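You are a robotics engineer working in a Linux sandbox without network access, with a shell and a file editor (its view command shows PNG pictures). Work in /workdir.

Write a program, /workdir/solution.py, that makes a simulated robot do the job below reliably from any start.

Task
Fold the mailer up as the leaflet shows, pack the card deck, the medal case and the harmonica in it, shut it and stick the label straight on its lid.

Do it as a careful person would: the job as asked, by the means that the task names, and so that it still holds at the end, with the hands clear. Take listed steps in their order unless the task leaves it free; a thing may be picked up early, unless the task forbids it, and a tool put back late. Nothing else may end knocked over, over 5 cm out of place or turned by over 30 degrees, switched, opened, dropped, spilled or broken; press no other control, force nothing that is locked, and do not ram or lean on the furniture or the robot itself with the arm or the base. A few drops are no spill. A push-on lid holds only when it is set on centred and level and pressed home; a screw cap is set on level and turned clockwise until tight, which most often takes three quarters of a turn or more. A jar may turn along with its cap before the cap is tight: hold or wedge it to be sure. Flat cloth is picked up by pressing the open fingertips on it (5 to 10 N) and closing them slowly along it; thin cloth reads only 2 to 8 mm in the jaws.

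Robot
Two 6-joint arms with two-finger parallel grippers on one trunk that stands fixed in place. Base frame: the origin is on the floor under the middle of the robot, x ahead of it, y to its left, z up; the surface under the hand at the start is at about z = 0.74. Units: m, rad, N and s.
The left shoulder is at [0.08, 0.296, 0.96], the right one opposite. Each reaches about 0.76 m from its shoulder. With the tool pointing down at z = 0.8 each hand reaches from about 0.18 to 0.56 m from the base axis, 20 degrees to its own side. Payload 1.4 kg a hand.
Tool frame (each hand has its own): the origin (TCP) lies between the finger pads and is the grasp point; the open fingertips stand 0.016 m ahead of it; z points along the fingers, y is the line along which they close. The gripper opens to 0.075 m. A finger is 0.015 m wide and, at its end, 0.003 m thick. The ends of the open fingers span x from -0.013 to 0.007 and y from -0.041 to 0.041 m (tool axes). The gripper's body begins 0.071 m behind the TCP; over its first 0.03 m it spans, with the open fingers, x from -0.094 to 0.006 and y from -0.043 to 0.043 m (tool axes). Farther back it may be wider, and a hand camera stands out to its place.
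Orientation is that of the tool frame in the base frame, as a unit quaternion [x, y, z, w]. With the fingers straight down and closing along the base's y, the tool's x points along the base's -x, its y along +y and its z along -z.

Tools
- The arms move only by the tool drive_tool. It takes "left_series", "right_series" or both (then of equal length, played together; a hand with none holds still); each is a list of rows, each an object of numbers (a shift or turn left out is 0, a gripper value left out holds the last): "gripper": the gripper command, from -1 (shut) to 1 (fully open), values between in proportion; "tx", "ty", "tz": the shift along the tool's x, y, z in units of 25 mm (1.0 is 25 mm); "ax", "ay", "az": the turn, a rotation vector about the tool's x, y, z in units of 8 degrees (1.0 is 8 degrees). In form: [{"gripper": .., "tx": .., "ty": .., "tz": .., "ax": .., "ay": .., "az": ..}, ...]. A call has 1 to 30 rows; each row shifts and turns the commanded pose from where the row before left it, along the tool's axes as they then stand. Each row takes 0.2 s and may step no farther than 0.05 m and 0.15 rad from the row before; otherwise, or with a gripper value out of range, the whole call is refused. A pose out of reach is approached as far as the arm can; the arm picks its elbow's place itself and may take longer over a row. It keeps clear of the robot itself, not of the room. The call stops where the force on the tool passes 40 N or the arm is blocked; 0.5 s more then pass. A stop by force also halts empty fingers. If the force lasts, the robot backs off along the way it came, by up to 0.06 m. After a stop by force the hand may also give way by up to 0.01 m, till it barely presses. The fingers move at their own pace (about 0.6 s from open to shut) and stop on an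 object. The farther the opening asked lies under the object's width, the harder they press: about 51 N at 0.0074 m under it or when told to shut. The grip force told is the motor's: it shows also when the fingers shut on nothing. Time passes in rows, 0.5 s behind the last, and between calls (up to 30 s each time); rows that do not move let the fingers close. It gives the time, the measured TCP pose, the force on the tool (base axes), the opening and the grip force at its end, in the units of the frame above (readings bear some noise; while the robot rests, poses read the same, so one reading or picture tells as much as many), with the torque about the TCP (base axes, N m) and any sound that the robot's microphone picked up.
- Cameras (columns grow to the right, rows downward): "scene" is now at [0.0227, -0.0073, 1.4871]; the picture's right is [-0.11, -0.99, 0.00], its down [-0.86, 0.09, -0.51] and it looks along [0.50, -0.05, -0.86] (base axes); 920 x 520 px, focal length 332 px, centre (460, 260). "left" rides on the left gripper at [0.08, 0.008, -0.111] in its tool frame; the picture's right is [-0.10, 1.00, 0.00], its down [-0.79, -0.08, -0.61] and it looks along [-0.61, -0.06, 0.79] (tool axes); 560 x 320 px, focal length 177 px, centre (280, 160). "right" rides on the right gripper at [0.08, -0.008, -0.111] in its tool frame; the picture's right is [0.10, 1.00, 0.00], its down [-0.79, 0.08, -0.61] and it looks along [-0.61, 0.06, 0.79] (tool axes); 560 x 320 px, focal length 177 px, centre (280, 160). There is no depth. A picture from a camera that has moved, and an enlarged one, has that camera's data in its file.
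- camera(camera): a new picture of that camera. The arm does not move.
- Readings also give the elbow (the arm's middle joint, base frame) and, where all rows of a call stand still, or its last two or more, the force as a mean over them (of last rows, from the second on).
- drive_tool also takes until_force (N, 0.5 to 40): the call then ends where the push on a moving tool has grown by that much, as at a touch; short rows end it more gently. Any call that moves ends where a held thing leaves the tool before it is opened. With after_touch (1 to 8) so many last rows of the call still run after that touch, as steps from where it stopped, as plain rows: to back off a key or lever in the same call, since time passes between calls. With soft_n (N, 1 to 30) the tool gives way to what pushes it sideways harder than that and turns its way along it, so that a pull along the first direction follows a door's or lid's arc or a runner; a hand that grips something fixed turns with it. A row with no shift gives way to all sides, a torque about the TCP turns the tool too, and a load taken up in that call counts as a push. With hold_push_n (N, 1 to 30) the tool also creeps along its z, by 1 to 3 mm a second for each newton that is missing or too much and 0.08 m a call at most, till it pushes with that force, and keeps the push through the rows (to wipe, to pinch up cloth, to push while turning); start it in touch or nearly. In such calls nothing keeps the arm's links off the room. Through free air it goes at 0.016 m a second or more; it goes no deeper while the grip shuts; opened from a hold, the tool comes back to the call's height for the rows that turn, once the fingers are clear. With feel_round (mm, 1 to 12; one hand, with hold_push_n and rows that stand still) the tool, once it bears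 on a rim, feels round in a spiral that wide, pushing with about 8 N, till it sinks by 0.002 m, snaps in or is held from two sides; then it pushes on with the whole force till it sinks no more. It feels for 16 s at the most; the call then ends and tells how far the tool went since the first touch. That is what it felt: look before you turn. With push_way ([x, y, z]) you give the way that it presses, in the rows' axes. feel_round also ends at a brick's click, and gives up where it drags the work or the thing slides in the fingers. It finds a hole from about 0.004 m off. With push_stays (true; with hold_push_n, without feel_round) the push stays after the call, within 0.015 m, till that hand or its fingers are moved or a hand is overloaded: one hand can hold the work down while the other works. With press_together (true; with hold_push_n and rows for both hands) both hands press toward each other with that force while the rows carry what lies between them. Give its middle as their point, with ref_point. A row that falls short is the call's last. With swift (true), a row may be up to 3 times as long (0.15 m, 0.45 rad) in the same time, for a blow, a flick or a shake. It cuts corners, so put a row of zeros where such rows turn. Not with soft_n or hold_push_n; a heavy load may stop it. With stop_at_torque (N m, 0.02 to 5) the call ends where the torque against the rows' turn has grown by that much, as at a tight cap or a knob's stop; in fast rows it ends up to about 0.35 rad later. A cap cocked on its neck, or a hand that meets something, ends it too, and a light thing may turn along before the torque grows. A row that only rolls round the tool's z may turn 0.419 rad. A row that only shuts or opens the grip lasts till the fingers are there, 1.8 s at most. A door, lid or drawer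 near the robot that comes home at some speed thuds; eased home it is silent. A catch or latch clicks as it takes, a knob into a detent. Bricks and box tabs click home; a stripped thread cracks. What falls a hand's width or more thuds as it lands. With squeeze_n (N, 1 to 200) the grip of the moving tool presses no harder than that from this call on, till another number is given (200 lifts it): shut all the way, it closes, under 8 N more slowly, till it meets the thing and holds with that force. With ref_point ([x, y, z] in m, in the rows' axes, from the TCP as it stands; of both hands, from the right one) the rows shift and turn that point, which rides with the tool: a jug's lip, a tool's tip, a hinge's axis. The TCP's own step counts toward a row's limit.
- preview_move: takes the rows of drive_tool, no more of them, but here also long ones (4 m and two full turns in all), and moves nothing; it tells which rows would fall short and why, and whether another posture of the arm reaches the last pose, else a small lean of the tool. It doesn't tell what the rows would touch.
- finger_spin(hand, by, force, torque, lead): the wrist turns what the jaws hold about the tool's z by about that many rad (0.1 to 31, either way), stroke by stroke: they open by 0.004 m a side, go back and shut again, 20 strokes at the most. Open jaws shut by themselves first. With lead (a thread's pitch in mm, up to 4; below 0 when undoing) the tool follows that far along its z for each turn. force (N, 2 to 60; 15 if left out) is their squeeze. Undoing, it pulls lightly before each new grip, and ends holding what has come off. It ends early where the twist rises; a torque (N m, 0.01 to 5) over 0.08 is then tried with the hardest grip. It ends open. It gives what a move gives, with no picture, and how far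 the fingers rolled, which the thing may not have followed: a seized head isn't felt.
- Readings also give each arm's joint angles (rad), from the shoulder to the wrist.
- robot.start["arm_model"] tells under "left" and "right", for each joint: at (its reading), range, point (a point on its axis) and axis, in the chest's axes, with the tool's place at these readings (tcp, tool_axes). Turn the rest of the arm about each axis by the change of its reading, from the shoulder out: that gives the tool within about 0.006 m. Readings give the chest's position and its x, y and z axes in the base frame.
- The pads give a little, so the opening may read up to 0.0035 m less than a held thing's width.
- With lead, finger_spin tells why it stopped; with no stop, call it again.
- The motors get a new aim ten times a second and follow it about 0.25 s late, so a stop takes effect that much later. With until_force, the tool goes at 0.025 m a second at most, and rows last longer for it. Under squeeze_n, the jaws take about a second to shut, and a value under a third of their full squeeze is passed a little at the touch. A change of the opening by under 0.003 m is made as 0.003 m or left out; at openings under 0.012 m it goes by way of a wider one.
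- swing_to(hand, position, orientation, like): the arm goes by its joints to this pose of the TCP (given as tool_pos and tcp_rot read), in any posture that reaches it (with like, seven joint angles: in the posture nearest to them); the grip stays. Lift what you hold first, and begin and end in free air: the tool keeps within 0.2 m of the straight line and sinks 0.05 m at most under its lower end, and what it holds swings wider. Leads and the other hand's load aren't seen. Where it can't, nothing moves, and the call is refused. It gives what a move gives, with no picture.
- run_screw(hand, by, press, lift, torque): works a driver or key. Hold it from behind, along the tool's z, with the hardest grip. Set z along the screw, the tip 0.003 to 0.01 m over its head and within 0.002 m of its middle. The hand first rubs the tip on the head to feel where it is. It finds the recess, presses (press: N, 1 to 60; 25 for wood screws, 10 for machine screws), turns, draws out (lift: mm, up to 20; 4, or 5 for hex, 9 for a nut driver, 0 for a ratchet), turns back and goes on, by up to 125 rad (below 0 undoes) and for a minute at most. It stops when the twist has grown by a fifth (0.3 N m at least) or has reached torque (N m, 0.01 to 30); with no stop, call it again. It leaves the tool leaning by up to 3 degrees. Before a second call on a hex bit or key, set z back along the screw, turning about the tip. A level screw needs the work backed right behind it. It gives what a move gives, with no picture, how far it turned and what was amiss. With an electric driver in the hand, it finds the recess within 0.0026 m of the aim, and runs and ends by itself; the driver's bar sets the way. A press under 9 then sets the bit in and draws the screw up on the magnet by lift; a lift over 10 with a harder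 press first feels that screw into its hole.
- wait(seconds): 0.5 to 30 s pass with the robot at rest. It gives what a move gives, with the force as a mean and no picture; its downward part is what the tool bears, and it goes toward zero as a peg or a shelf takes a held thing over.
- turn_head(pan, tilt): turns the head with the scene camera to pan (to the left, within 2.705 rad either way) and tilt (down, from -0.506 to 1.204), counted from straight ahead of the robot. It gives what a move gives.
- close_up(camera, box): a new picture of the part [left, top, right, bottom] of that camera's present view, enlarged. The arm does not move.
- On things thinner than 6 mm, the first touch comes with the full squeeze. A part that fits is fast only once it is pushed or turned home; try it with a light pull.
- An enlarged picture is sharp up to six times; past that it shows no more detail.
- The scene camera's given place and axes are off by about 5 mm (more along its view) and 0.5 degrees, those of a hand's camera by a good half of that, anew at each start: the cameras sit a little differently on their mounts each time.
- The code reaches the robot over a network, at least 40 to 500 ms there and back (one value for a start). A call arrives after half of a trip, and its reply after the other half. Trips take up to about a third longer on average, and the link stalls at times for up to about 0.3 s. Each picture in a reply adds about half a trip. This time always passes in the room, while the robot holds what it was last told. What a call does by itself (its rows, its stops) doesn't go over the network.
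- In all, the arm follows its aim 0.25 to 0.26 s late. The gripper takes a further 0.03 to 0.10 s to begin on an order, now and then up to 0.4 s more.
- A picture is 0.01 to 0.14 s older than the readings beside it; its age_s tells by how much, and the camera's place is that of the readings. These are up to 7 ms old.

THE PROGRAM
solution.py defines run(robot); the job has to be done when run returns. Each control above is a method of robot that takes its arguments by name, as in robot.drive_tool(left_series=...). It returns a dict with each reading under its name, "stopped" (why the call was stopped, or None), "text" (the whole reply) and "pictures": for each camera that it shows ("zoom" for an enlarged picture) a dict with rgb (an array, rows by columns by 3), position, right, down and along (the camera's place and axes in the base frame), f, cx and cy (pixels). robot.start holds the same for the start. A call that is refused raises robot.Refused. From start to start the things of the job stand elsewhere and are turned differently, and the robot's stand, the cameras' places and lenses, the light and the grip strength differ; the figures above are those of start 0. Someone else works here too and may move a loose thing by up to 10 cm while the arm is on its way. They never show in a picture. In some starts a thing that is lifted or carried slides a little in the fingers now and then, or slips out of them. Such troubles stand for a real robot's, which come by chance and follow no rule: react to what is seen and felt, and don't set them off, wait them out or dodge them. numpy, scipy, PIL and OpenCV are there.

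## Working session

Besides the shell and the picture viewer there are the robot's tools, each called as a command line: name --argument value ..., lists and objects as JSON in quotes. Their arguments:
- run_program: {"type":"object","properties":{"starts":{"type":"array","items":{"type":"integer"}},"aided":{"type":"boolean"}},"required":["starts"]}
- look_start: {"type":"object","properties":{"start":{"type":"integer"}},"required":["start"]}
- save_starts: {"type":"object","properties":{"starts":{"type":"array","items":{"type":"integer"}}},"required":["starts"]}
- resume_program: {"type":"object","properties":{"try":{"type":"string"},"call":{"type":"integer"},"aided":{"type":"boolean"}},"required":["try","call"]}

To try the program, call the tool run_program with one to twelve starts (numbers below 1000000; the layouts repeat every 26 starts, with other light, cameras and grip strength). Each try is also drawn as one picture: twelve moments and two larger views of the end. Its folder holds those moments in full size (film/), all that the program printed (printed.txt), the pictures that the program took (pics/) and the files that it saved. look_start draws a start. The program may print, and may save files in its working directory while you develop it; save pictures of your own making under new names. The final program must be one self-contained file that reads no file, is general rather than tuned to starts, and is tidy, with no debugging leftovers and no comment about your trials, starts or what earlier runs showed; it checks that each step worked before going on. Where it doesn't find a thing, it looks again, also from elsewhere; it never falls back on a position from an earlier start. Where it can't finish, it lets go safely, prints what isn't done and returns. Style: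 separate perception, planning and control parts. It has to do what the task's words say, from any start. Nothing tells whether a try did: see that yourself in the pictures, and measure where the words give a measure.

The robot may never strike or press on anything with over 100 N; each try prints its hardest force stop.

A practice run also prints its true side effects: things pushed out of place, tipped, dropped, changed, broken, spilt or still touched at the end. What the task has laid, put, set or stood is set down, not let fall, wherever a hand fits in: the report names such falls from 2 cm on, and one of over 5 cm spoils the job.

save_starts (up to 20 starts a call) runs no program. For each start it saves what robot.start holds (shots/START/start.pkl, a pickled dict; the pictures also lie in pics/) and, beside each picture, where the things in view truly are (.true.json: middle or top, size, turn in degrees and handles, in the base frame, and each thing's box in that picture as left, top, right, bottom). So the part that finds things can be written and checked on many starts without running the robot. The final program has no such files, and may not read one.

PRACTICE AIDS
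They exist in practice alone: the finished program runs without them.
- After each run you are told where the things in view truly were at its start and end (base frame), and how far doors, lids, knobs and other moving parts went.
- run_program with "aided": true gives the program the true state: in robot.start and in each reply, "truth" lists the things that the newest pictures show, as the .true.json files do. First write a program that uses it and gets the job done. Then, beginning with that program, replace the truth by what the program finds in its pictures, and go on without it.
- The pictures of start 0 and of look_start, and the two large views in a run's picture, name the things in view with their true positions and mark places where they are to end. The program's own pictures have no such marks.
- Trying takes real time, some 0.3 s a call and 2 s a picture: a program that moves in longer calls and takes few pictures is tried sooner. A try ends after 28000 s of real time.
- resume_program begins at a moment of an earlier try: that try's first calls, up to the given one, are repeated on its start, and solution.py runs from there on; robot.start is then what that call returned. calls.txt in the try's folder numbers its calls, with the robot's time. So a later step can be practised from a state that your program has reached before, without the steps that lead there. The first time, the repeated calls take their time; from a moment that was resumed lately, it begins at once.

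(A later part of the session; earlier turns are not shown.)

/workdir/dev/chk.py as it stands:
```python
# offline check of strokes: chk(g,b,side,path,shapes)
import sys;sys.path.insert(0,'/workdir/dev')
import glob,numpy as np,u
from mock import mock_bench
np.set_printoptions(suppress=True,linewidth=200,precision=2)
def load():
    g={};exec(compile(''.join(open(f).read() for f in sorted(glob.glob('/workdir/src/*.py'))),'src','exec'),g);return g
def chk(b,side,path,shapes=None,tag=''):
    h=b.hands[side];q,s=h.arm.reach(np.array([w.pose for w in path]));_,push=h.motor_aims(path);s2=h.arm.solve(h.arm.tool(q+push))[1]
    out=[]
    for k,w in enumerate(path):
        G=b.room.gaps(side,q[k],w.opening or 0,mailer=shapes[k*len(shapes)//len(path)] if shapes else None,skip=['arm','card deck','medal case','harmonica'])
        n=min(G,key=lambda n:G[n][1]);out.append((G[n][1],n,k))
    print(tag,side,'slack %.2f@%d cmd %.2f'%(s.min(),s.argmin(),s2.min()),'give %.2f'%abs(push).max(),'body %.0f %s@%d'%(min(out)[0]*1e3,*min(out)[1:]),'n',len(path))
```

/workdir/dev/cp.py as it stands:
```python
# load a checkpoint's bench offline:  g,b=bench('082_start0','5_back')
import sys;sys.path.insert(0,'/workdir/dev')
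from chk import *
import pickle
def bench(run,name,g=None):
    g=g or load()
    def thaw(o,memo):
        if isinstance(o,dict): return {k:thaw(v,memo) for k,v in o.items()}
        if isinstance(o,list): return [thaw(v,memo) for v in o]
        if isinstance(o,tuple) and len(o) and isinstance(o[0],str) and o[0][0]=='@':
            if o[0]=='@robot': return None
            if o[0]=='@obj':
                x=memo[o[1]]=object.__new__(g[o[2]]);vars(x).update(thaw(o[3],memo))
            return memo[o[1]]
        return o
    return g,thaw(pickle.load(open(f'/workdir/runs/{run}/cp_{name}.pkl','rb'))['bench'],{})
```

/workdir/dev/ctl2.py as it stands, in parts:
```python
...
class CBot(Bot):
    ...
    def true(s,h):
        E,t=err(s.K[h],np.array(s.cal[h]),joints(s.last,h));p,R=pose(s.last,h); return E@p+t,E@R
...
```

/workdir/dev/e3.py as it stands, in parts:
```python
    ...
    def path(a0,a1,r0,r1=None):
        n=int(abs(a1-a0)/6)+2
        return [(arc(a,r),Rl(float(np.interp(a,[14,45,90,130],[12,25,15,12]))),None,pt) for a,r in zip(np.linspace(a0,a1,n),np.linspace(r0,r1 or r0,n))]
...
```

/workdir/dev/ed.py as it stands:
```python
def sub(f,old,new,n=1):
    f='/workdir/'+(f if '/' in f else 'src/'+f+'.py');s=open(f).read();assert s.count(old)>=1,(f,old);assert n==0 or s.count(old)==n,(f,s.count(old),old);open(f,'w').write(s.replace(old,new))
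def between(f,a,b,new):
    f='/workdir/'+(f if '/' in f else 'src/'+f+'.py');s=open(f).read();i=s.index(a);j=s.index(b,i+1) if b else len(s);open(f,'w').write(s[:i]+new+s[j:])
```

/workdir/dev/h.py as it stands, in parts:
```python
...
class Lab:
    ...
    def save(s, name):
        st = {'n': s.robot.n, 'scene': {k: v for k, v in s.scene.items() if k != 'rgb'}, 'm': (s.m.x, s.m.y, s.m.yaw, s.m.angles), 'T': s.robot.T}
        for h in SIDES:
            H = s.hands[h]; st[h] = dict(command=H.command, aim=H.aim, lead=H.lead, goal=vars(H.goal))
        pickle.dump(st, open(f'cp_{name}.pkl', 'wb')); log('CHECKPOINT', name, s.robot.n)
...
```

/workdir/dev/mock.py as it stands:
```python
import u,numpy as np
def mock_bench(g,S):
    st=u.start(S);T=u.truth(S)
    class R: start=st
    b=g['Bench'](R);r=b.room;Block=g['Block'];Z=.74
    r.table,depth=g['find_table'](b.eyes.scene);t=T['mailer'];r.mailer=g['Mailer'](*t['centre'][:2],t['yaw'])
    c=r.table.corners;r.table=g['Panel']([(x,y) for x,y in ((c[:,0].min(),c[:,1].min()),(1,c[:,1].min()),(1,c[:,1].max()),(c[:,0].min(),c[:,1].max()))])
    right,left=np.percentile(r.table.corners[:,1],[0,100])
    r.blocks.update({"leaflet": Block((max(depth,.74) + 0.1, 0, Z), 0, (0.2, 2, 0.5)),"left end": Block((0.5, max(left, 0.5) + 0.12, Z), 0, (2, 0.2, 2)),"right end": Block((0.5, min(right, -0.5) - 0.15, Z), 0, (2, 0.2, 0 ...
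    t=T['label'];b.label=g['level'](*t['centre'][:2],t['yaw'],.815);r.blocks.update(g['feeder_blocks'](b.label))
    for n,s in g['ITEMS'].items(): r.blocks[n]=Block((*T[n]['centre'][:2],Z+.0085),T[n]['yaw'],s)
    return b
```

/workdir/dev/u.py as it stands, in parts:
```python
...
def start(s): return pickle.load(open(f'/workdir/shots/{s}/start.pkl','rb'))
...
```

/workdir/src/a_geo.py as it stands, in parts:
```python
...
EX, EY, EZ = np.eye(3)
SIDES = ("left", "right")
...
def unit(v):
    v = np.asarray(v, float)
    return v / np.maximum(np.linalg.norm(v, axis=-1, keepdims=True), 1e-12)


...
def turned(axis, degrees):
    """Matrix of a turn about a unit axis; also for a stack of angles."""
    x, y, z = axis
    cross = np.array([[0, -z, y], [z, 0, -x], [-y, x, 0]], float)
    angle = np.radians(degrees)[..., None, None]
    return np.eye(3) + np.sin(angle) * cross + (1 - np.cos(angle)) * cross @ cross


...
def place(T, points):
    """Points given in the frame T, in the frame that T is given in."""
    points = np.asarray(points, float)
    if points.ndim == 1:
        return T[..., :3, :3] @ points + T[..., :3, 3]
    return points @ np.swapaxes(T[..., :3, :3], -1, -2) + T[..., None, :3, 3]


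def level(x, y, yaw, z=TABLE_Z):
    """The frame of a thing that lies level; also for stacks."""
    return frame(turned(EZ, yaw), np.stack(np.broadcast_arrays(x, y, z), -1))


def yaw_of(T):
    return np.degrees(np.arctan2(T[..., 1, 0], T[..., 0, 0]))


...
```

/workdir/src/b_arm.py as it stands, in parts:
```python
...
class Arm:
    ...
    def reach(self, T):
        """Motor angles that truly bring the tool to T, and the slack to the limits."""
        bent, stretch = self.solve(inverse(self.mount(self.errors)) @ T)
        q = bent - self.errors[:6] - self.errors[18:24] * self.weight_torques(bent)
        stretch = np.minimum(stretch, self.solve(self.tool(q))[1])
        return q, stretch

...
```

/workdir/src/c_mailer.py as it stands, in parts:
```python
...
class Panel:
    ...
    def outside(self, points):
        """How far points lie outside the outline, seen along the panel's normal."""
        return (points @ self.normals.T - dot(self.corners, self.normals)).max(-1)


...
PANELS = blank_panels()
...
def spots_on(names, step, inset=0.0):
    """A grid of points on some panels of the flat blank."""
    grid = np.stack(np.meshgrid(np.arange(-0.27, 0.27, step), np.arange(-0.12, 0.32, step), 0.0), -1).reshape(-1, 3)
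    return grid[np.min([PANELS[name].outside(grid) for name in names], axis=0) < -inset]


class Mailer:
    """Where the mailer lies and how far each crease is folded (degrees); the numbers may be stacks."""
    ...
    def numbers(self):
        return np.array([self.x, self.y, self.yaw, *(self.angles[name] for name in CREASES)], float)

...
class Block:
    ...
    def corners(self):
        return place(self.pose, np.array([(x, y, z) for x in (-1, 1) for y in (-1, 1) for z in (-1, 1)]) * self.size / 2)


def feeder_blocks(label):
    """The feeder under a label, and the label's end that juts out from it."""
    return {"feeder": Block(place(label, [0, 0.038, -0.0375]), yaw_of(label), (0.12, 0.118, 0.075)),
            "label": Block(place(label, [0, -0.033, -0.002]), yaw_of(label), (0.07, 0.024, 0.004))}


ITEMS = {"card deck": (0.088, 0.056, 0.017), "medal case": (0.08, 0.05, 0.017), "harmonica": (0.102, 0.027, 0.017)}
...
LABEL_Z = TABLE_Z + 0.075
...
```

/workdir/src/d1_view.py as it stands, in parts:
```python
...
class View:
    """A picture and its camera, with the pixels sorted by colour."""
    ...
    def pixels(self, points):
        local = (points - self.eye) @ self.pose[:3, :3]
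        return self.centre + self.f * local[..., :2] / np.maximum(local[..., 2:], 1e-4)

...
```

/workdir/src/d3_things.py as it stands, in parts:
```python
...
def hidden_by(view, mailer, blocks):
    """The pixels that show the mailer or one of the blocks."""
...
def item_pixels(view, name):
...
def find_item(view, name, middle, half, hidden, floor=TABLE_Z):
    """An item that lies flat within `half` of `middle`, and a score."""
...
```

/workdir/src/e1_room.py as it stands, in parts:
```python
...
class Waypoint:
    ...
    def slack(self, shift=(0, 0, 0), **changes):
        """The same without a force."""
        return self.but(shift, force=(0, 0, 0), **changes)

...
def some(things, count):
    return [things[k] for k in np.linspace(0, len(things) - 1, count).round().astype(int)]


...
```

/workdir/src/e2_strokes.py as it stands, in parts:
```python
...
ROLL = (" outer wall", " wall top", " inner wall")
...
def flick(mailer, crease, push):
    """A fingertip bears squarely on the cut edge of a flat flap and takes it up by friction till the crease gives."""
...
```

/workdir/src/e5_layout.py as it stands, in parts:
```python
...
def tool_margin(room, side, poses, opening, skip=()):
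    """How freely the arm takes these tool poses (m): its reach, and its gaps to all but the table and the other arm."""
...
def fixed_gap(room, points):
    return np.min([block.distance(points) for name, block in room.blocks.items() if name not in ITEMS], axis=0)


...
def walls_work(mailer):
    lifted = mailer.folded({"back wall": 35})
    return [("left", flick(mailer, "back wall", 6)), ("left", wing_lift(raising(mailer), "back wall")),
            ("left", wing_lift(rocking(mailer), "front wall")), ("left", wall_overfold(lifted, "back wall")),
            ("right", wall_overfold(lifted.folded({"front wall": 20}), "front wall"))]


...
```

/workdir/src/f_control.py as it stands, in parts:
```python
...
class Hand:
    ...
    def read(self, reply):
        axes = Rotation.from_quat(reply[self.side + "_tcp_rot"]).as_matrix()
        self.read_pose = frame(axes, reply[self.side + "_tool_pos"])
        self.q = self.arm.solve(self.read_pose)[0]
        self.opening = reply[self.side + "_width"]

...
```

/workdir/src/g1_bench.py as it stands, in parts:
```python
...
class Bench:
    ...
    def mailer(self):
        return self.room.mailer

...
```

```bash
cd /workdir && awk '/CHECKPOINT 3/{f=1} f' runs/091_start67/log.txt | cut -c1-200; dev/lg 86_start72 "== 3" zzz 160 | head -30;  dev/lg 86_start76 "== 3" zzz 160 | head -40
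```

```text
CHECKPOINT 3 49 pics 24 t 108 cpu 12
  THING mailer [ 0.42  -0.063] 63 err [2.1 6.5] -0.2
  THING label [ 0.408 -0.36 ] -105 err [2.6 7.6] 0.5
  plan_label  (-15, -1) 44 44 (0.43 0.00 -94.00)
      G air 54 [ 1. -0. -1.] [ 0. -0. -0.] 0.0399 miss [1.8 0.5 1.6]
      G air 55 [-3. -1.  1.] [0. 0. 0.] 0.0399 miss [ 0.9  0.7 -0.4]
      G air 56 [ 0.  1. -1.] [-0.  0. -0.] 0.036 miss [-0.2  0.2 -0.2]
      G air 57 [-1. -1. -2.] [ 0.  -0.1  0. ] 0.0163 miss [-1.1  1.3 -0.3]
      G air 58 [-0.  0.  1.] [-0.  0.  0.] 0.0 miss [0.1 0.5 0.4]
      G air 59 [-3.  1.  1.] [-0.1  0.  -0. ] 0.016 miss [-0.4  0.6 -1. ]
      G air 60 [ 0. -0.  1.] [-0.  0.  0.] 0.0364 miss [0.8 0.4 2. ]
      G air 61 [ 1. -1.  3.] [0.1 0.1 0. ] 0.0405 miss [ 0.5 -0.6  1.9]
      G air 62 [ 1. -1. -2.] [ 0. -0.  0.] 0.0405 miss [ 1.3 -0.4  1.1]
shift [ 4.5 -0.4  0. ]
      G real 66 [-2. -1.  3.] [-0.  0.  0.] 0.0405 miss [1.5 0.4 1.1]
  SNAP 67 
      G real 68 [-1.  1.  3.] [-0.1  0.  -0.1] 0.0405 miss [0.3 1.  0.3]
  SNAP 69 
      G real 70 [-0.  2. -0.] [-0. -0. -0.] 0.0366 miss [ 0.3  1.4 -0.4]
  SNAP 71 
      G real 72 [-1.  1. -2.] [ 0. -0.  0.] 0.0265 miss [4.3 0.2 3.1]
  SNAP 73 
      G real 74 [-2.  0. -1.] [ 0.   0.1 -0. ] 0.0155 miss [ 5.3 -0.3  2.9]
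  SNAP 75 
      G real 76 [-2. -1.  2.] [0.2 0.  0.2] 0.0003 miss [-0.3 -0.4 -1.6]
  SNAP 77 
      G shut 78 [-2. -0.  3.] [0.  0.1 0. ] 0.0003 miss [-0.2 -0.3 -1.7]
      G peel 79 [ 3.  1. -2.] [ 0. -0.  0.] 0.0003 miss [-1.1  0.7 -0.1]
      G peel 80 [ 1. -0. -2.] [0.  0.  0.1] 0.0003 miss [ 0.3  0.3 -0.2]
      G peel 81 [-1. -1. -2.] [-0. -0.  0.] 0.0003 miss [ 0.4  1.7 -1.3]
  SNAP 82 
{'name': 'label', 'centre': [0.383, -0.365, 0.882], 'size': [0.07, 0.09, 0.0], 'yaw': -105.0, 'tilt': 50, 'foot_top_z': [0.849, 0.916]}
== 3 make room for the mailer
  find_item  card deck (0.23 0.30) 172 s0.54
  find_item  medal case (0.41 0.30) 93 s0.82
  find_item  medal case (0.41 0.30) 92 s0.89
  find_item  harmonica (0.38 -0.44) 110 s0.89
  find_item  harmonica (0.38 -0.44) 110 s0.82
  find_item  card deck (0.23 0.30) 172 s0.51
  find_item  card deck (0.23 0.30) 172 s0.53
  find_item  card deck (0.23 0.30) 170 s0.52
  SETBACK 62 not to be seen: card deck < <module> clear_ground find_things
  find_item  card deck (0.23 0.30) 172 s0.53
  find_item  medal case (0.41 0.30) 93 s0.82
  find_item  medal case (0.41 0.30) 92 s0.89
  find_item  harmonica (0.38 -0.44) 110 s0.89
  find_item  harmonica (0.38 -0.44) 110 s0.82
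  find_item  card deck (0.23 0.30) 172 s0.52
  find_item  card deck (0.23 0.30) 170 s0.53
  find_item  card deck (0.23 0.30) 172 s0.52
  SETBACK 79 not to be seen: card deck < <module> clear_ground find_things
  find_item  card deck (0.23 0.30) 172 s0.54
  find_item  medal case (0.41 0.30) 93 s0.82
  find_item  medal case (0.41 0.30) 92 s0.89
  find_item  harmonica (0.38 -0.44) 110 s0.89
  find_item  harmonica (0.38 -0.44) 110 s0.82
  find_item  card deck (0.23 0.30) 172 s0.52
  find_item  card deck (0.23 0.30) 172 s0.54
  find_item  card deck (0.23 0.30) 172 s0.53
  SETBACK 96 not to be seen: card deck < <module> clear_ground find_things
  find_item  card deck (0.23 0.30) 170 s0.54
  find_item  medal case (0.41 0.30) 93 s0.82
== 3 make room for the mailer
  find_item  card deck (0.64 0.07) 130 s0.67
  find_item  card deck (0.64 0.07) 131 s0.93
  find_item  medal case (0.40 0.35) 162 s0.77
  find_item  medal case (0.40 0.35) 161 s0.89
  find_item  harmonica (0.55 -0.54) 105 s0.87
  find_item  harmonica (0.55 -0.54) 108 s0.78
  plan_stations  (0.41 0.00 -41.00) (0.42 0.00 -100.00) (0.42 0.00 -90.00) (0.42 0.00 -95.00)
  plan_transfer  card deck left m20 to (0.54 0.48)
  find_item  card deck (0.65 0.07) 134 s0.52
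  find_item  card deck (0.64 0.07) 130 s0.66
  find_item  card deck (0.64 0.07) 131 s0.93
  plan_transfer  card deck left m20 to (0.54 0.48)
  find_item  card deck (0.65 0.06) 134 s0.51
  find_item  card deck (0.64 0.07) 130 s0.67
  find_item  card deck (0.64 0.07) 132 s0.93
  plan_transfer  card deck left m20 to (0.54 0.48)
  find_item  card deck (0.65 0.07) 135 s0.51
  find_item  card deck (0.64 0.07) 130 s0.67
  find_item  card deck (0.64 0.07) 132 s0.93
  plan_transfer  card deck left m20 to (0.54 0.48)
  find_item  card deck (0.65 0.07) 134 s0.51
  find_item  card deck (0.64 0.07) 130 s0.67
  find_item  card deck (0.64 0.07) 132 s0.93
  plan_transfer  card deck left m20 to (0.54 0.48)
  find_item  card deck (0.65 0.07) 134 s0.51
  find_item  card deck (0.64 0.07) 130 s0.67
  find_item  card deck (0.64 0.07) 131 s0.93
  plan_transfer  card deck left m20 to (0.54 0.48)
  find_item  card deck (0.65 0.07) 134 s0.52
  find_item  card deck (0.64 0.07) 130 s0.66
  find_item  card deck (0.64 0.07) 131 s0.93
  SETBACK 103 the card deck cannot be picked up < clear_ground move_item pick_up
  find_item  card deck (0.64 0.07) 130 s0.67
  find_item  card deck (0.64 0.07) 131 s0.93
  find_item  medal case (0.40 0.35) 162 s0.78
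  find_item  medal case (0.40 0.35) 161 s0.89
  find_item  harmonica (0.55 -0.54) 105 s0.88
  find_item  harmonica (0.55 -0.54) 108 s0.78
  plan_stations  (0.41 0.00 -41.00) (0.42 0.00 -100.00) (0.42 0.00 -90.00) (0.42 0.00 -95.00)
```

```bash
cd /workdir; cat src/d1_view.py; sed -n 1,112p src/d3_things.py; ls runs/086_start72/pics | grep png | tail -8 | tr '\n' ' '; ls runs/086_start76/pics | grep png | tail -8 | tr '\n' ' '
```

```text
# ======================================================================
# Perception: pictures
# ======================================================================

class View:
    """A picture and its camera, with the pixels sorted by colour."""

    def __init__(self, picture, correction=np.eye(4), tint=None):
        axes = Rotation.from_matrix(np.transpose([picture[name] for name in ("right", "down", "along")])).as_matrix()
        self.stated = frame(axes, picture["position"])
        self.pose = correction @ self.stated
        self.f, self.centre = picture["f"], np.array([picture["cx"], picture["cy"]]) - 0.5
        self.size = np.array(picture["rgb"].shape[1::-1])
        logs = np.log(cv2.GaussianBlur(picture["rgb"].astype(np.float32), (0, 0), 0.8) + 6)
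        self.light = logs[..., 1]
        chroma = logs[..., ::2] - logs[..., 1:2]
        self.tint = self.table_tint(chroma) if tint is None else tint
        self.red, self.blue = np.moveaxis(chroma - self.tint.astype(np.float32), -1, 0)
        self.cardness = np.clip((self.red - 0.04) / 0.2, 0, 1)
        self.table = (np.abs(self.red) < 0.06) & (self.blue < 0.1) & (self.blue > -0.6)
        brownish = (self.red > 0.17) & (self.red < 0.4 - 0.15 * self.blue) & (self.blue < -0.07)
        ground = self.light[(self.table & (self.blue < 0.05)) | brownish]
        self.ground_light = np.median(ground if len(ground) else self.light)
        # Card gets more yellow in the shade; the grey hands do not.
        self.card = brownish & (self.ground_light - self.light < 0.42 - 1.25 * self.blue)

    @property
    def eye(self):
        return self.pose[:3, 3]

    def table_tint(self, chroma):
        """The table's colour: of the two common hues where the table must be, the card's is the redder."""
        spots = np.stack(np.meshgrid(np.arange(0.3, 0.7, 0.008), np.arange(-0.55, 0.55, 0.008), TABLE_Z), -1)
        values, light = (self.sample(image, spots.reshape(-1, 3), np.nan) for image in (chroma, self.light))
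        values = values[(values.sum(1) < -0.1) & (light > np.nanpercentile(np.r_[light, 0], 80) - 0.6)]
        if len(values) < 50:
            return np.zeros(2)
        support = np.sum(np.all(np.abs(values[::5, None] - values) < [0.02, 0.05], axis=-1), axis=1)
        least_red = values[::5][support > support.max() / 5, 0].min()
        return np.median(values[values[:, 0] < least_red + 0.1], axis=0)

    def pixels(self, points):
        local = (points - self.eye) @ self.pose[:3, :3]
        return self.centre + self.f * local[..., :2] / np.maximum(local[..., 2:], 1e-4)

    def rays(self, pixels):
        local = np.concatenate([(pixels - self.centre) / self.f, np.ones_like(pixels[..., :1])], -1)
        return local @ self.pose[:3, :3].T

    def at_height(self, pixels, z):
        rays = self.rays(np.asarray(pixels, float))
        return self.eye + rays * ((z - self.eye[2]) / np.minimum(rays[..., 2:], -1e-3))

    def sample(self, image, points, outside=0):
        """The image's values where the points show in it."""
        pixels = np.clip(self.pixels(points), -9, 9999).astype(np.float32).reshape(-1, 2)
        grid = np.resize(pixels, (len(pixels) // 512 + 1, 512, 2))
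        values = cv2.remap(image.astype(np.float32, copy=False), grid, None, cv2.INTER_LINEAR,
                           borderValue=(outside,) * 4)
        return values.reshape(-1, *image.shape[2:])[:len(pixels)].reshape(points.shape[:-1] + image.shape[2:])

    def scale(self, point):
        """Pixels to a metre at a point's distance."""
        return self.f / np.linalg.norm(point - self.eye)

    def known(self, width):
        """Pixels that show card or table and are at least `width` pixels away from anything else."""
        plain = cv2.morphologyEx((self.card | self.table).astype(np.uint8), cv2.MORPH_CLOSE, disc(width))
        return cv2.erode(plain, disc(width)).astype(np.float32)


def disc(radius):
    return cv2.getStructuringElement(cv2.MORPH_ELLIPSE, (2 * round(radius) + 1,) * 2)


def peaks(profiles, offsets):
    """Where each profile peaks, near peaks being preferred, and how high."""
    index = np.clip(np.argmax(profiles * (1 - 0.5 * (offsets / offsets[-1]) ** 2), axis=1), 1, len(offsets) - 2)
    before, top, after = (profiles[np.arange(len(index)), index + k] for k in (-1, 0, 1))
    shift = np.clip((before - after) / np.minimum(2 * (before - 2 * top + after), -1e-9), -1, 1)
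    return offsets[index] + shift * (offsets[1] - offsets[0]), np.where((top >= before) & (top >= after), top, 0)


def robust_step(rates, misses, weights, softness, pull, spread):
    """Least-squares change of some numbers that minds outliers little; the prior wants the change `pull`."""
    change = np.zeros(len(spread))
    for _ in range(4):
        trust = weights / (1 + ((misses - rates @ change) / softness) ** 2)
        information = rates.T * trust @ rates + np.diag(spread ** -2.0)
        change = np.linalg.solve(information, rates.T @ (trust * misses) + pull / spread ** 2)
    return change, information


# ======================================================================
# Perception: things on the table
# ======================================================================

def rectangle(width, depth, middle=(0, 0)):
    return np.array([(-1, -1), (1, -1), (1, 1), (-1, 1)]) * [width / 2, depth / 2] + middle


def plane_map(view, image, plane, half, step):
    """An image resampled on a plane, within `half` of the plane's origin; rows run along y, columns along x."""
    x, y = (np.arange(-round(h / step), round(h / step) + 1) * step for h in half)
    return view.sample(image, place(plane, np.stack(np.meshgrid(x, y, 0.0), -1)[:, :, 0]))


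def painted(polygons, radius, step):
    """A square map that is 1 inside the polygons."""
    middle = round(radius / step)
    canvas = np.zeros((2 * middle + 1,) * 2, np.uint8)
    for polygon in polygons:
        cv2.fillConvexPoly(canvas, np.round((polygon / step + middle) * 16).astype(np.int32), 255, cv2.LINE_AA, 4)
    return canvas.astype(np.float32) / 255


def match_shape(view, plane, half, yaws, step, shape, inside, around, band):
    """Where a shape lies on a plane: (x, y, yaw) in the plane's frame, and a score up to 1.

    `shape` gives convex polygons for a yaw; `inside` and `around` are images that are 1 where a pixel
    fits the shape or the band around it, -1 where it does not and 0 where it tells nothing."""
    radius = max(np.linalg.norm(polygon, axis=1).max() for polygon in shape(0)) + band + 0.02
    maps = [plane_map(view, image, plane, np.add(half, round(radius / step) * step), step) for image in (inside, around)]
    best = (np.zeros(3), -np.inf)
    for yaw in yaws:
        body = painted(shape(yaw), radius, step)
        ring = cv2.dilate(body, disc(band / step)) - body
        score = sum(cv2.matchTemplate(image, part / part.sum() / 2, cv2.TM_CCORR) for image, part in zip(maps, (body, ring)))
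        if score.max() > best[1]:
            rows, columns = np.nonzero(score > score.max() - 0.003)
            best = (np.r_[(np.array([columns.mean(), rows.mean()]) - np.array(score.shape[::-1]) // 2) * step, yaw], score.max())
    return best


def spun(polygon, yaw):
    return polygon @ turned(EZ, yaw)[:2, :2].T


def signed(fits, misfits):
    return fits.astype(np.float32) - misfits


def find_blank(view):
    """The flat blank's rough place, and a score."""
    def shape(yaw):
        return [spun(panel.corners[:, :2], yaw) for panel in PANELS.values()]

    agreement = signed(view.card, view.table)
    (x, y, yaw), score = match_shape(view, level(0.42, 0, 0), (0.3, 0.45), range(0, 360, 3), 0.006, shape,
                                     agreement, -agreement, 0.025)
    return Mailer(0.42 + x, y, wrap(yaw)), score


def hidden_by(view, mailer, blocks):
    """The pixels that show the mailer or one of the blocks."""
    canvas = np.zeros(view.light.shape, np.uint8)
    solids = [block.corners() for block in blocks]
    if mailer:
        solids += [place(T, PANELS[name].corners) for name, T in mailer.frames().items()]
    for corners in solids:
        if np.all((corners - view.eye) @ view.pose[:3, 2] > 0.01):
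            cv2.fillConvexPoly(canvas, cv2.convexHull(view.pixels(corners).astype(np.int32)), 1)
    return cv2.dilate(canvas, disc(1)) > 0


def item_pixels(view, name):
    if name == "card deck":
        mask = (view.blue > 0.55) & (view.red < 0)
    elif name == "medal case":
        mask = view.red > 0.75 - 0.15 * np.minimum(view.blue, 0)
    else:
        mask = ~view.table & (view.light > view.ground_light - 0.55) & (view.blue < 0.4) & (view.red < 0.6)
    return mask.astype(np.uint8)


def find_item(view, name, middle, half, hidden, floor=TABLE_Z):
    """An item that lies flat within `half` of `middle`, and a score."""
    size = np.array(ITEMS[name])
    z = floor + size[2] / 2
    mask = item_pixels(view, name)
    width = view.scale(np.r_[middle[:2], z]) * 0.003
    mask = cv2.morphologyEx(mask, cv2.MORPH_CLOSE, disc(max(width, 1))) > 0
    ground = view.table
    if name == "harmonica":
        mask &= ~hidden
    else:
        ground = ground | view.card
    where, yaws = np.array(middle[:2], float), np.arange(0, 180, 6)
    for step in (0.004, 0.0015):
        lean = (where - view.eye[:2]) * size[2] / 2 / (view.eye[2] - z)

        def shape(yaw):
            top = spun(rectangle(*size[:2]), yaw)
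            return [cv2.convexHull(np.r_[top + lean, top - lean].astype(np.float32))[:, 0]]

        agreement = signed(mask, ground & ~mask)
        found, score = match_shape(view, level(*where, 0, z), half, yaws, step, shape, agreement, -agreement, 0.008)
        where, yaws, half = where + found[:2], found[2] + np.arange(-8, 9), (0.012, 0.012)
    return Block((*where, z), found[2], size), score


def label_pixels(view):
    paper = (np.abs(view.red - 0.07) < 0.1) & (np.abs(view.blue - 0.18) < 0.14) & ~view.table
131_scene.png 136_scene.png 137_zoom.png 138_zoom.png 139_zoom.png 142_scene.png 145_scene.png 148_scene.png 340_scene.png 341_zoom.png 345_left.png 348_scene.png 349_zoom.png 353_left.png 356_scene.png 357_zoom.png 
```

```bash
cd /workdir && cat > dev/tdk.py <<'EOF'
import sys;sys.path.insert(0,'/workdir/dev')
from chk import *
import json,cv2
from PIL import Image
g=load();globals().update({k:v for k,v in g.items() if not k.startswith('__')})
def pic(f):
    j=json.load(open(f[:-4]+'.json')); return f,j
def vw(f,tint=None):
    j=json.load(open(f[:-4]+'.json')); 
    p={'rgb':np.array(Image.open(f).convert('RGB'))}
    for k in ('position','right','down','along','f','cx','cy'):
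        p[k]=j[k] if k in j else None
    return View(p,tint=tint),p['rgb']
if __name__=='__main__':
    print(open('runs/086_start76/pics/353_left.json').read()[:600])
EOF
python3 dev/tdk.py; cat src/d5_eyes.py
```

```text
{"position": [0.5539, 0.1851, 0.8178], "right": [0.7989, 0.5973, 0.0709], "down": [-0.0159, -0.0969, 0.9952], "along": [0.6013, -0.7962, -0.068], "f": 177.2, "cx": 280.0, "cy": 160.0, "age_s": 0.022}


# ======================================================================
# Perception: the cameras
# ======================================================================

class Eyes:
    """Takes pictures, and keeps what is known about the cameras."""

    def __init__(self, robot, hands):
        self.robot, self.hands = robot, hands
        first = {name: View(picture) for name, picture in robot.start["pictures"].items()}
        self.tints = {name: view.tint for name, view in first.items()}
        self.mounts = {side: inverse(hands[side].read_pose) @ first[side].stated for side in SIDES}
        self.scene = first["scene"]
        self.scene_correction = np.eye(4)

    def overview(self):
        picture = self.robot.camera(camera="scene")["pictures"]["scene"]
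        self.scene = View(picture, self.scene_correction, self.tints["scene"])
        return self.scene

    def close_up(self, points, border):
        """An enlarged view from the head that holds the points and a border (m) around them."""
        size, pixels = self.scene.size, self.scene.pixels(np.reshape(points, (-1, 3)))
        extent = np.ptp(pixels, axis=0) + 2 * border * self.scene.scale(np.reshape(points, (-1, 3)).mean(0))
        extent = size * np.clip(np.max(extent / size), 1 / 7, 1)
        corner = np.clip((pixels.min(0) + pixels.max(0) - extent) / 2, 0, size - extent)
        reply = self.robot.close_up(camera="scene", box=np.r_[corner, corner + extent].astype(int).tolist())
        return View(reply["pictures"]["zoom"], self.scene_correction, self.tints["scene"])

    def from_hand(self, side):
        hand = self.hands[side]
        correction = camera_correction(hand.arm, hand.q, self.mounts[side], hand.arm.errors)
        picture = self.robot.camera(camera=side)["pictures"][side]
        return View(picture, correction, self.tints[side])
```

```bash
cd /workdir && cat > dev/t.py <<'EOF'
from tdk import *
def show(run,f,cam,crop=None):
    v0,_=vw(f'/workdir/shots/{run}/pics/'+[x for x in sorted(__import__("os").listdir(f'/workdir/shots/{run}/pics')) if cam in x and x.endswith('png')][0]) if 0 else (None,None)
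import glob,os
out=[]
for S,f,cam in ((76,'353_left','left'),(72,'136_scene','scene')):
    d=f'/workdir/runs/086_start{S}/pics/'
    v,rgb=vw(d+f+'.png'); print(v.tint)
    m=item_pixels(v,'card deck'); o=np.zeros_like(rgb); o[...,2]=m*255; o[...,1]=v.table*160; o[...,0]=v.card*200
    if cam=='scene':
        x,y=v.pixels(np.array([.23,.3,.75])).astype(int); sl=np.s_[y-50:y+50,x-88:x+87]; rgb=rgb[sl];o=o[sl]
    out.append(np.hstack([cv2.resize(a,(700,400),interpolation=cv2.INTER_NEAREST) for a in (rgb,o)]))
Image.fromarray(np.vstack(out)).save('/workdir/dev/t.png')
EOF
cd dev && python3 t.py
```

```text
[-0.03 -0.17]
[-0.1  -0.18]
```

View /workdir/dev/t.png

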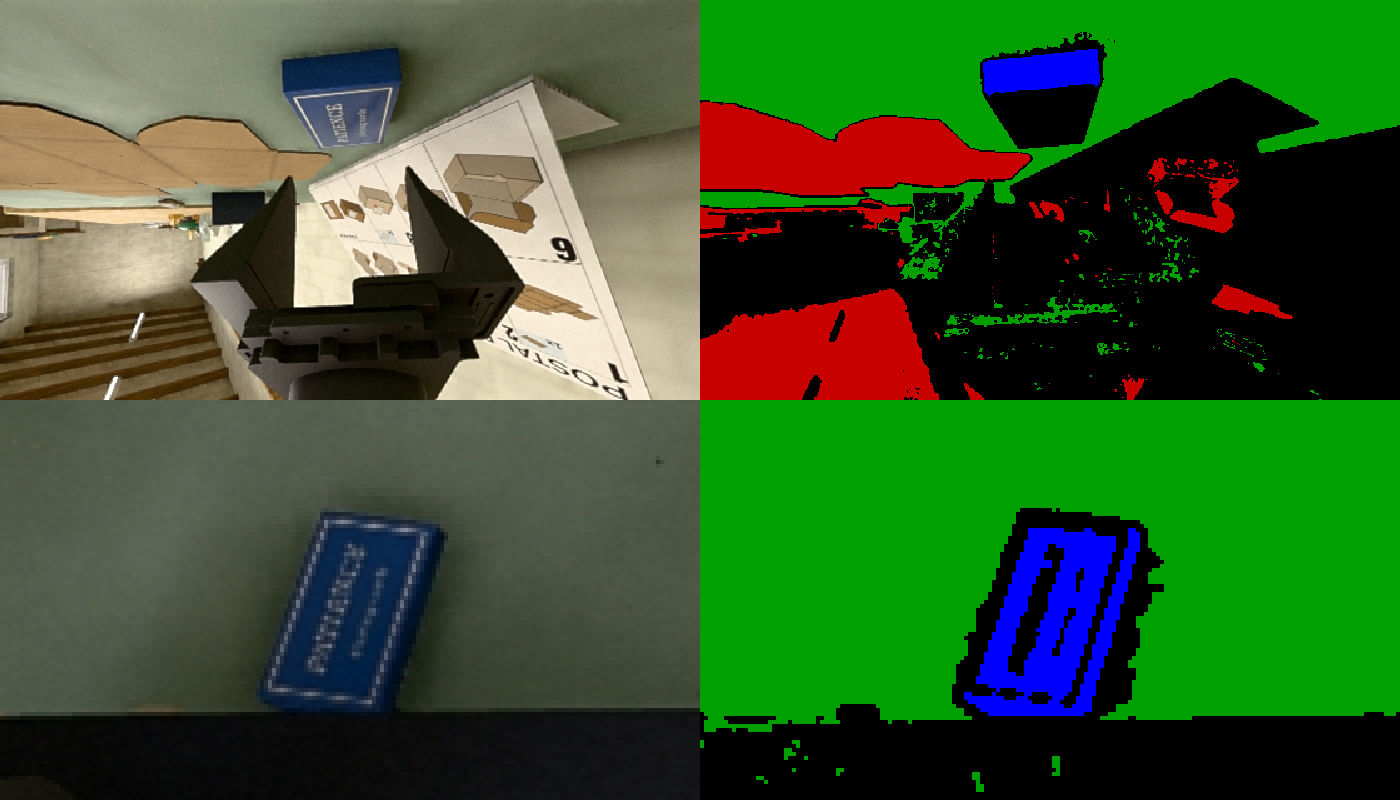

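```bash
cd /workdir/dev && cat > t.py <<'EOF'
from tdk import *
import pickle,glob
v,rgb=vw('/workdir/runs/086_start76/pics/353_left.png')
for n,(x,y) in {'top':(280,100),'top2':(270,85),'side':(275,55),'feeder':(190,165),'leaflet':(420,110)}.items(): print(n,[round(float(a[y,x]),2) for a in (v.red,v.blue,v.light-v.ground_light)])
def new(view,name):
    if name=='card deck': return ((view.blue > 0.55 - 0.25*(view.light>view.ground_light-0.45)) & (view.red < 0)).astype(np.uint8)
    return old(view,name)
old=g['item_pixels']; R=[]; FE=[]
for S in range(46):
    st=pickle.load(open(f'/workdir/shots/{S}/start.pkl','rb')); v=View(st['pictures']['scene'])
    T=json.load(open(glob.glob(f'/workdir/shots/{S}/pics/*scene.true.json')[0])); T=T if isinstance(T,list) else T['things']; T={t['name']:t for t in T}
    row=[]
    for name in ITEMS:
        if name not in T: row+=[np.nan]*4; continue
        for f in (old,new):
            g['item_pixels']=f
            hid=hidden_by(v,Mailer(*T['mailer']['centre'][:2],T['mailer']['yaw']),list(feeder_blocks(level(*T['label']['centre'][:2],T['label']['yaw'],LABEL_Z)).values()) if 'label' in T else [])
            it,s=find_item(v,name,(0.47,0),(0.33,0.68),hid) if name=='card deck' or f is old else (it,s); row+=[s,1e3*np.linalg.norm(it.centre[:2]-T[name]['centre'][:2])]
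    print(S,' '.join('%.2f/%.0f'%(row[k],row[k+1]) for k in (0,2,4,8)),end=' | ' if S%2==0 else '\n')
EOF
python3 t.py
```

```text
top [-0.05, 0.42, -0.27]
top2 [0.05, 0.14, 0.22]
side [-0.93, 0.74, -0.94]
feeder [-0.08, 0.14, -1.31]
leaflet [0.09, 0.07, 0.6]
0 0.67/4 0.83/4 0.26/216 0.87/5 | 1 0.77/14 0.86/14 0.77/13 0.87/14
2 0.83/9 0.88/9 0.27/211 0.84/7 | 3 0.79/13 0.83/13 0.70/11 0.77/11
4 0.64/8 0.85/8 0.83/6 0.87/8 | 5 0.75/8 0.88/8 0.55/9 0.86/12
6 0.44/6 0.52/7 0.84/8 0.91/16 | 7 0.75/8 0.87/8 0.79/8 0.89/10
8 0.39/11 0.41/11 0.72/8 0.84/9 | 9 0.66/4 0.83/5 0.29/221 0.86/10
10 0.61/8 0.77/8 0.64/8 0.89/11 | 11 0.82/2 0.88/2 0.26/359 0.90/5
12 0.53/9 0.64/9 0.24/162 0.83/7 | 13 0.80/6 0.88/6 0.77/8 0.90/10
14 0.57/6 0.66/6 0.40/6 0.74/7 | 15 0.71/8 0.83/8 0.73/7 0.91/9
16 0.68/17 0.79/16 0.76/16 0.77/16 | 17 0.75/8 0.81/8 0.81/8 0.57/9
18 0.54/12 0.66/12 0.81/10 0.44/218 | 19 0.79/3 0.85/3 0.77/5 0.84/4
20 0.63/10 0.75/10 0.80/12 0.56/18 | 21 0.73/5 0.78/6 0.43/4 0.84/11
22 0.75/6 0.79/7 0.80/7 0.83/8 | 23 0.68/4 0.84/4 0.76/3 0.89/1
24 0.62/7 0.82/7 0.83/8 0.57/11 | 25 0.69/5 0.83/5 0.79/4 0.56/3
26 0.68/5 0.86/5 0.27/208 0.91/7 | 27 0.72/7 0.85/7 0.77/8 0.83/8
28 0.72/8 0.84/9 0.26/221 0.88/8 | 29 0.73/8 0.77/8 0.30/11 0.83/4
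30 0.68/11 0.86/11 0.84/10 0.64/5 | 31 0.62/7 0.82/7 0.72/8 0.89/5
32 0.42/221 0.42/221 0.82/16 0.90/17 | 33 0.78/5 0.82/5 0.72/7 0.88/7
34 0.43/13 0.48/13 0.73/8 0.85/9 | 35 0.44/6 0.48/6 0.25/224 0.73/8
36 0.51/12 0.72/13 0.24/265 0.89/5 | 37 0.67/8 0.84/8 0.27/365 0.88/7
38 0.43/11 0.49/10 0.25/178 0.87/10 | 39 0.72/10 0.79/10 0.80/10 0.90/13
40 0.76/6 0.86/6 0.80/6 0.48/7 | 41 0.71/9 0.85/9 0.28/421 0.89/8
42 0.59/9 0.68/10 0.67/9 0.77/5 | 43 0.73/6 0.77/6 0.79/5 0.87/11
44 0.50/13 0.52/12 0.79/13 0.85/8 | 45 0.63/10 0.66/10 0.80/16 0.80/9
```

```bash
cd /workdir && python3 - <<'EOF'
import sys; sys.path.insert(0,'dev')
from ed import *
sub('d3_things','mask = (view.blue > 0.55) & (view.red < 0)','mask = (view.blue > np.where(view.light > view.ground_light - 0.45, 0.3, 0.55)) & (view.red < 0)')
EOF
dev/lg 86_start52 "== 3" zzz 170 | grep -v "^   [0-9 ]* [a-z_]* [lr] at" | head -60
```

```text
== 3 make room for the mailer
  find_item  card deck (0.41 0.35) 18 s0.68
  find_item  card deck (0.41 0.35) 19 s0.93
  find_item  medal case (0.61 0.40) 170 s0.79
  find_item  medal case (0.61 0.40) 171 s0.88
  find_item  harmonica (0.44 -0.41) 97 s0.89
  find_item  harmonica (0.44 -0.41) 99 s0.81
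  plan_stations  (0.43 0.08 -51.00) (0.41 0.11 -100.00) (0.42 0.00 -90.00) (0.42 0.00 -95.00)
  plan_transfer  card deck left m20 to (0.40 0.42)
  find_item  card deck (0.41 0.35) 19 s0.75
   TEXT 59 stopped in row 4 (left hand): the held thing left the tool; the commanded pose is now the measured one
   STOP 59 stopped in row 4 (left hand): the held thing left the tool; the commanded pose is now the measured one
  SETBACK 61 a move was stopped: stopped in row 4 (left hand): the held thing left the tool; the commanded pose is now the measured one < send halt
  find_item  card deck (0.41 0.35) 19 s0.68
  find_item  card deck (0.41 0.35) 20 s0.93
  find_item  card deck (0.41 0.35) 19 s0.67
  find_item  card deck (0.41 0.35) 20 s0.93
  find_item  medal case (0.61 0.40) 170 s0.79
  find_item  medal case (0.61 0.40) 171 s0.88
  find_item  harmonica (0.44 -0.41) 98 s0.90
  find_item  harmonica (0.44 -0.41) 99 s0.81
  plan_stations  (0.43 0.08 -51.00) (0.41 0.11 -100.00) (0.42 0.00 -90.00) (0.42 0.00 -95.00)
  plan_transfer  card deck left m20 to (0.40 0.42)
  find_item  card deck (0.41 0.35) 20 s0.75
  move_item 74 card deck 
CHECKPOINT 4 86 pics 38 t 179 cpu 28
== 4 lay the blank ready
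  measure_blank 89 0.507 0.152 -164.3 w0.02
  plan_drag  14/26 span 0.32 to (0.42 0.12 -108.36)
  measure_blank 103 0.430 0.131 -123.4 w0.04
  plan_drag  12/16 span 0.36 to (0.43 0.10 -69.78)
  measure_blank 116 0.438 0.108 -82.6 w0.02
  plan_drag  9/9 span 0.42 to (0.43 0.08 -51.00)
  measure_blank 129 0.450 0.099 -65.1 w0.03
  plan_drag  6/6 span 0.42 to (0.43 0.08 -51.00)
  measure_blank 142 0.433 0.082 -52.6 w0.03
CHECKPOINT 5 143 pics 48 t 333 cpu 37
== 5 fold the long walls
  plan_hold  right F18 o0 m25
  SETBACK 148 the left hand has no clear way < fold_long_walls lift_front_wall free_wing flick_up tr travel
   NOWAY slack -0.04 [-0.14 -0.32  2.23  1.04  1.62  0.  ] [ 0.03  1.47  0.22  1.49  1.51 -0.56] 0.05
      {}
      {'table': (13.7, 96.6), 'body': (350.6, 21.3), 'mailer': (14.8, 94.2)}
  LOOK 155 0.434 0.082 -52.6 e+1,-3,-0.6 w0.03 B=1 FW=-3 BW=-0 LID=1
  LOOK 156 0.434 0.083 -52.6 e+1,-2,-0.6 w0.04 B=1 FW=-3 BW=0 LID=1
  LOOK 157 0.434 0.083 -52.7 e+1,-2,-0.7 w0.03 B=1 FW=-3 BW=0 LID=1
  LOOK 158 0.434 0.083 -52.6 e+0,-2,-0.6 w0.03 B=1 FW=-3 BW=0 LID=1
  plan_hold  right F18 o0 m25
  SETBACK 163 the left hand has no clear way < fold_long_walls lift_front_wall free_wing flick_up tr travel
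   NOWAY slack -0.05 [-0.14 -0.32  2.23  1.04  1.62  0.  ] [ 0.03  1.47  0.22  1.49  1.51 -0.56] 0.05
      {}
      {'table': (13.6, 96.6), 'body': (350.6, 21.3), 'mailer': (12.6, 90.6)}
  LOOK 170 0.433 0.083 -52.7 e+0,-2,-0.7 w0.03 B=1 FW=-3 BW=0 LID=1
  LOOK 171 0.434 0.082 -52.6 e+1,-3,-0.6 w0.03 B=1 FW=-3 BW=0 LID=1
  LOOK 172 0.434 0.083 -52.6 e+1,-2,-0.6 w0.03 B=1 FW=-3 BW=0 LID=1
  LOOK 173 0.433 0.083 -52.7 e+0,-2,-0.7 w0.03 B=1 FW=-3 BW=0 LID=1
  plan_hold  right F18 o0 m25
  SETBACK 178 the left hand has no clear way < fold_long_walls lift_front_wall free_wing flick_up tr travel
   NOWAY slack -0.05 [-0.14 -0.32  2.23  1.04  1.62  0.  ] [ 0.03  1.47  0.22  1.49  1.51 -0.56] 0.05
      {}
```

```bash
cd /workdir/dev && cat > t.py <<'EOF'
from cp import *
g,b=bench('086_start52','5'); globals().update({k:v for k,v in g.items() if not k.startswith('__')})
room=b.room; print(b.label[:3,3],yaw_of(b.label), room.table.corners[:,:2].round(2).tolist())
sides = spots_on([side + part for side in SIDES for part in ROLL] + ["base"], 0.01)
swept = np.concatenate([spots_on(PANELS, 0.01)] + [sides @ turned(EZ, turn).T for turn in (-13, -26, -39)])
for P in [b.stations['walls'].numbers()[:3],b.mailer.numbers()[:3],(.413,.077,-51),(.413,.092,-51),(.398,.092,-51),(.413,.092,-41),(.413,.107,-41),(.428,.092,-41),(.413,.062,-51),(.413,.077,-41),(.413,.077,-61),(.413,.002,-51),(.413,.002,-41)]:
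    m=Mailer(*P); out=[]
    for hand,path in walls_work(m):
        T=np.array([w.pose for w in some(path,5)]); out.append('%.0f/%.2f'%(1e3*tool_margin(room,hand,T,path[0].opening,['mailer',*ITEMS]).min(),b.hands[hand].arm.reach(T)[1].min()))
    f=flick(m,'back wall',7)[0]; so=f.slack(-0.009*unit(f.force)+.014*EZ)
    tips=np.array([w.target for _,p in walls_work(m) for w in p]); sup=np.r_[tips[tips[:,2]<.746],place(m.pose,PANELS['base'].corners)]
    print(np.round(P,3),'flat %.0f swept %.0f'%(1e3*fixed_gap(room,place(m.pose,spots_on(PANELS,.01))).min(),1e3*fixed_gap(room,place(m.pose,swept)).min()),'sup %.0f'%(1e3*room.table.outside(sup).max()),out,'standoff %.2f'%b.hands['left'].arm.reach(so.pose)[1])
EOF
python3 t.py; sed -n '/def solve/,/def jacobian/p' ../src/b_arm.py
```

```text
[ 0.49 -0.25  0.81] -114.00000000000001 [[1.05, 0.63], [0.32, 0.64], [0.31, 0.63], [0.31, 0.59], [0.3, -0.63], [0.32, -0.65], [0.47, -0.65], [1.05, -0.65]]
[  0.43   0.08 -51.  ] flat 57 swept 21 sup -17 ['16/0.20', '20/0.54', '20/0.54', '20/0.48', '11/0.62'] standoff 0.11
[  0.43   0.08 -52.59] flat 59 swept 25 sup -23 ['3/0.04', '20/0.54', '20/0.53', '20/0.41', '13/0.65'] standoff -0.04
[  0.41   0.08 -51.  ] flat 51 swept 27 sup -2 ['20/0.30', '20/0.54', '20/0.54', '20/0.51', '2/0.61'] standoff 0.33
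[  0.41   0.09 -51.  ] flat 65 swept 40 sup -2 ['20/0.28', '20/0.53', '20/0.53', '20/0.47', '2/0.66'] standoff 0.33
[  0.4    0.09 -51.  ] flat 59 swept 47 sup 13 ['20/0.33', '20/0.53', '20/0.53', '20/0.49', '-5/0.63'] standoff 0.43
[  0.41   0.09 -41.  ] flat 100 swept 43 sup 3 ['20/0.47', '20/0.57', '20/0.58', '20/0.60', '19/0.47'] standoff 0.55
[  0.41   0.11 -41.  ] flat 114 swept 56 sup 3 ['20/0.45', '20/0.56', '20/0.56', '20/0.60', '20/0.49'] standoff 0.54
[  0.43   0.09 -41.  ] flat 103 swept 37 sup -12 ['20/0.43', '20/0.58', '20/0.58', '20/0.60', '20/0.44'] standoff 0.49
[  0.41   0.06 -51.  ] flat 38 swept 14 sup -2 ['20/0.32', '20/0.55', '20/0.56', '20/0.55', '1/0.56'] standoff 0.32
[  0.41   0.08 -41.  ] flat 87 swept 29 sup 3 ['20/0.49', '20/0.59', '20/0.60', '20/0.61', '19/0.44'] standoff 0.56
[  0.41   0.08 -61.  ] flat 25 swept 25 sup -11 ['-9/-0.11', '20/0.43', '20/0.32', '20/0.26', '-4/0.70'] standoff -0.21
[  0.41   0.   -51.  ] flat -1 swept -1 sup -3 ['20/0.30', '20/0.61', '20/0.62', '20/0.52', '-1/0.38'] standoff 0.23
[  0.41   0.   -41.  ] flat 18 swept -1 sup 3 ['20/0.56', '20/0.70', '20/0.72', '20/0.66', '18/0.26'] standoff 0.56
    def solve(self, T):
        """Joint angles for tool poses, and how far inside its limits the arm then is (rad)."""
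        x, z = T[..., :3, 0], T[..., :3, 2]
        wrist = T[..., :3, 3] - T[..., :3, :3] @ TCP_FROM_WRIST - self.base
        q1 = -np.arctan2(wrist[..., 1], wrist[..., 0])
        out = np.stack([np.cos(q1), -np.sin(q1), 0 * q1], -1)
        across = np.stack([np.sin(q1), np.cos(q1), 0 * q1], -1)
        pitch = np.arctan2(dot(z, out), z[..., 2]) % (2 * np.pi)
        q5 = np.arccos(np.clip(-dot(z, across), -1, 1))
        x4 = out * np.cos(pitch)[..., None] - EZ * np.sin(pitch)[..., None]
        q6 = np.arctan2(-dot(x, np.cross(z, x4)), dot(x, x4))
        r = dot(wrist, out) - SHOULDER_OFFSET - WRIST_LINK * np.sin(pitch)
        h = wrist[..., 2] - WRIST_LINK * np.cos(pitch)
        lower = np.hypot(FOREARM, FOREARM_OFFSET)
        cosine = (r * r + h * h - UPPER_ARM ** 2 - lower ** 2) / (2 * UPPER_ARM * lower)
        bend = np.arccos(np.clip(cosine, -1, 1))
        q2 = np.arctan2(r, h) - np.arctan2(lower * np.sin(bend), UPPER_ARM + lower * np.cos(bend))
        q3 = bend + np.arctan2(FOREARM_OFFSET, FOREARM)
        q = np.stack([q1, q2, q3, pitch - q2 - q3, q5, q6], -1)
        slack = np.minimum(q - self.limits[:, 0], self.limits[:, 1] - q).min(-1)
        return q, np.minimum(slack, (0.985 - cosine) * 2)

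    def jacobian(self, q, point=(0, 0, 0)):
```

```bash
cd /workdir && cat dev/mock.py | head -50; cat dev/lb1.py | head -30
```

```text
import u,numpy as np
def mock_bench(g,S):
    st=u.start(S);T=u.truth(S)
    class R: start=st
    b=g['Bench'](R);r=b.room;Block=g['Block'];Z=.74
    r.table,depth=g['find_table'](b.eyes.scene);t=T['mailer'];r.mailer=g['Mailer'](*t['centre'][:2],t['yaw'])
    c=r.table.corners;r.table=g['Panel']([(x,y) for x,y in ((c[:,0].min(),c[:,1].min()),(1,c[:,1].min()),(1,c[:,1].max()),(c[:,0].min(),c[:,1].max()))])
    right,left=np.percentile(r.table.corners[:,1],[0,100])
    r.blocks.update({"leaflet": Block((max(depth,.74) + 0.1, 0, Z), 0, (0.2, 2, 0.5)),"left end": Block((0.5, max(left, 0.5) + 0.12, Z), 0, (2, 0.2, 2)),"right end": Block((0.5, min(right, -0.5) - 0.15, Z), 0, (2, 0.2, 0.2))})
    t=T['label'];b.label=g['level'](*t['centre'][:2],t['yaw'],.815);r.blocks.update(g['feeder_blocks'](b.label))
    for n,s in g['ITEMS'].items(): r.blocks[n]=Block((*T[n]['centre'][:2],Z+.0085),T[n]['yaw'],s)
    return b
from cp import *
import json
g,b=bench('085_start0','10')
def truth(s):
    T={}
    for f in glob.glob(f'/workdir/shots/{s}/**/*.true.json',recursive=True):
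        d=json.load(open(f)); d=d['things'] if isinstance(d,dict) else d
        T.update({x['name']:x for x in d})
    return T
def setup(s):
    t=truth(s)['label']; L=g['level'](*t['centre'][:2],t['yaw'],g['LABEL_Z']); b.room.blocks.update(g['feeder_blocks'](L)); b.label=L; return L,t
if __name__=='__main__':
  for s in range(26):
    L,t=setup(s)
    grip,tb,lb,box=g['plan_label'](b.room,L,[b.mailer]+[b.mailer.moved(*p) for p in g['LABEL_STATIONS']])
    P=sum(g['label_taking'](L,grip,tb),[]); q,sl=b.hands['right'].arm.reach(np.array([w.pose for w in P]))
    G=b.room.gaps('right',q,0.04,mailer=box,skip=['arm'])
    lay=sum(g['label_laying'](box,grip,lb),[]); q2,sl2=b.hands['right'].arm.reach(np.array([w.pose for w in lay]))
    print(s,np.round(t['centre'][:2],2),t['yaw'],grip,tb,lb,np.round(box.numbers()[:3],2),'box gap %.0f'%(1e3*np.min(G['mailer'])),'slack %.2f %.2f'%(sl.min(),sl2.min()),'body %.0f'%(1e3*np.min(G['body'])))
```

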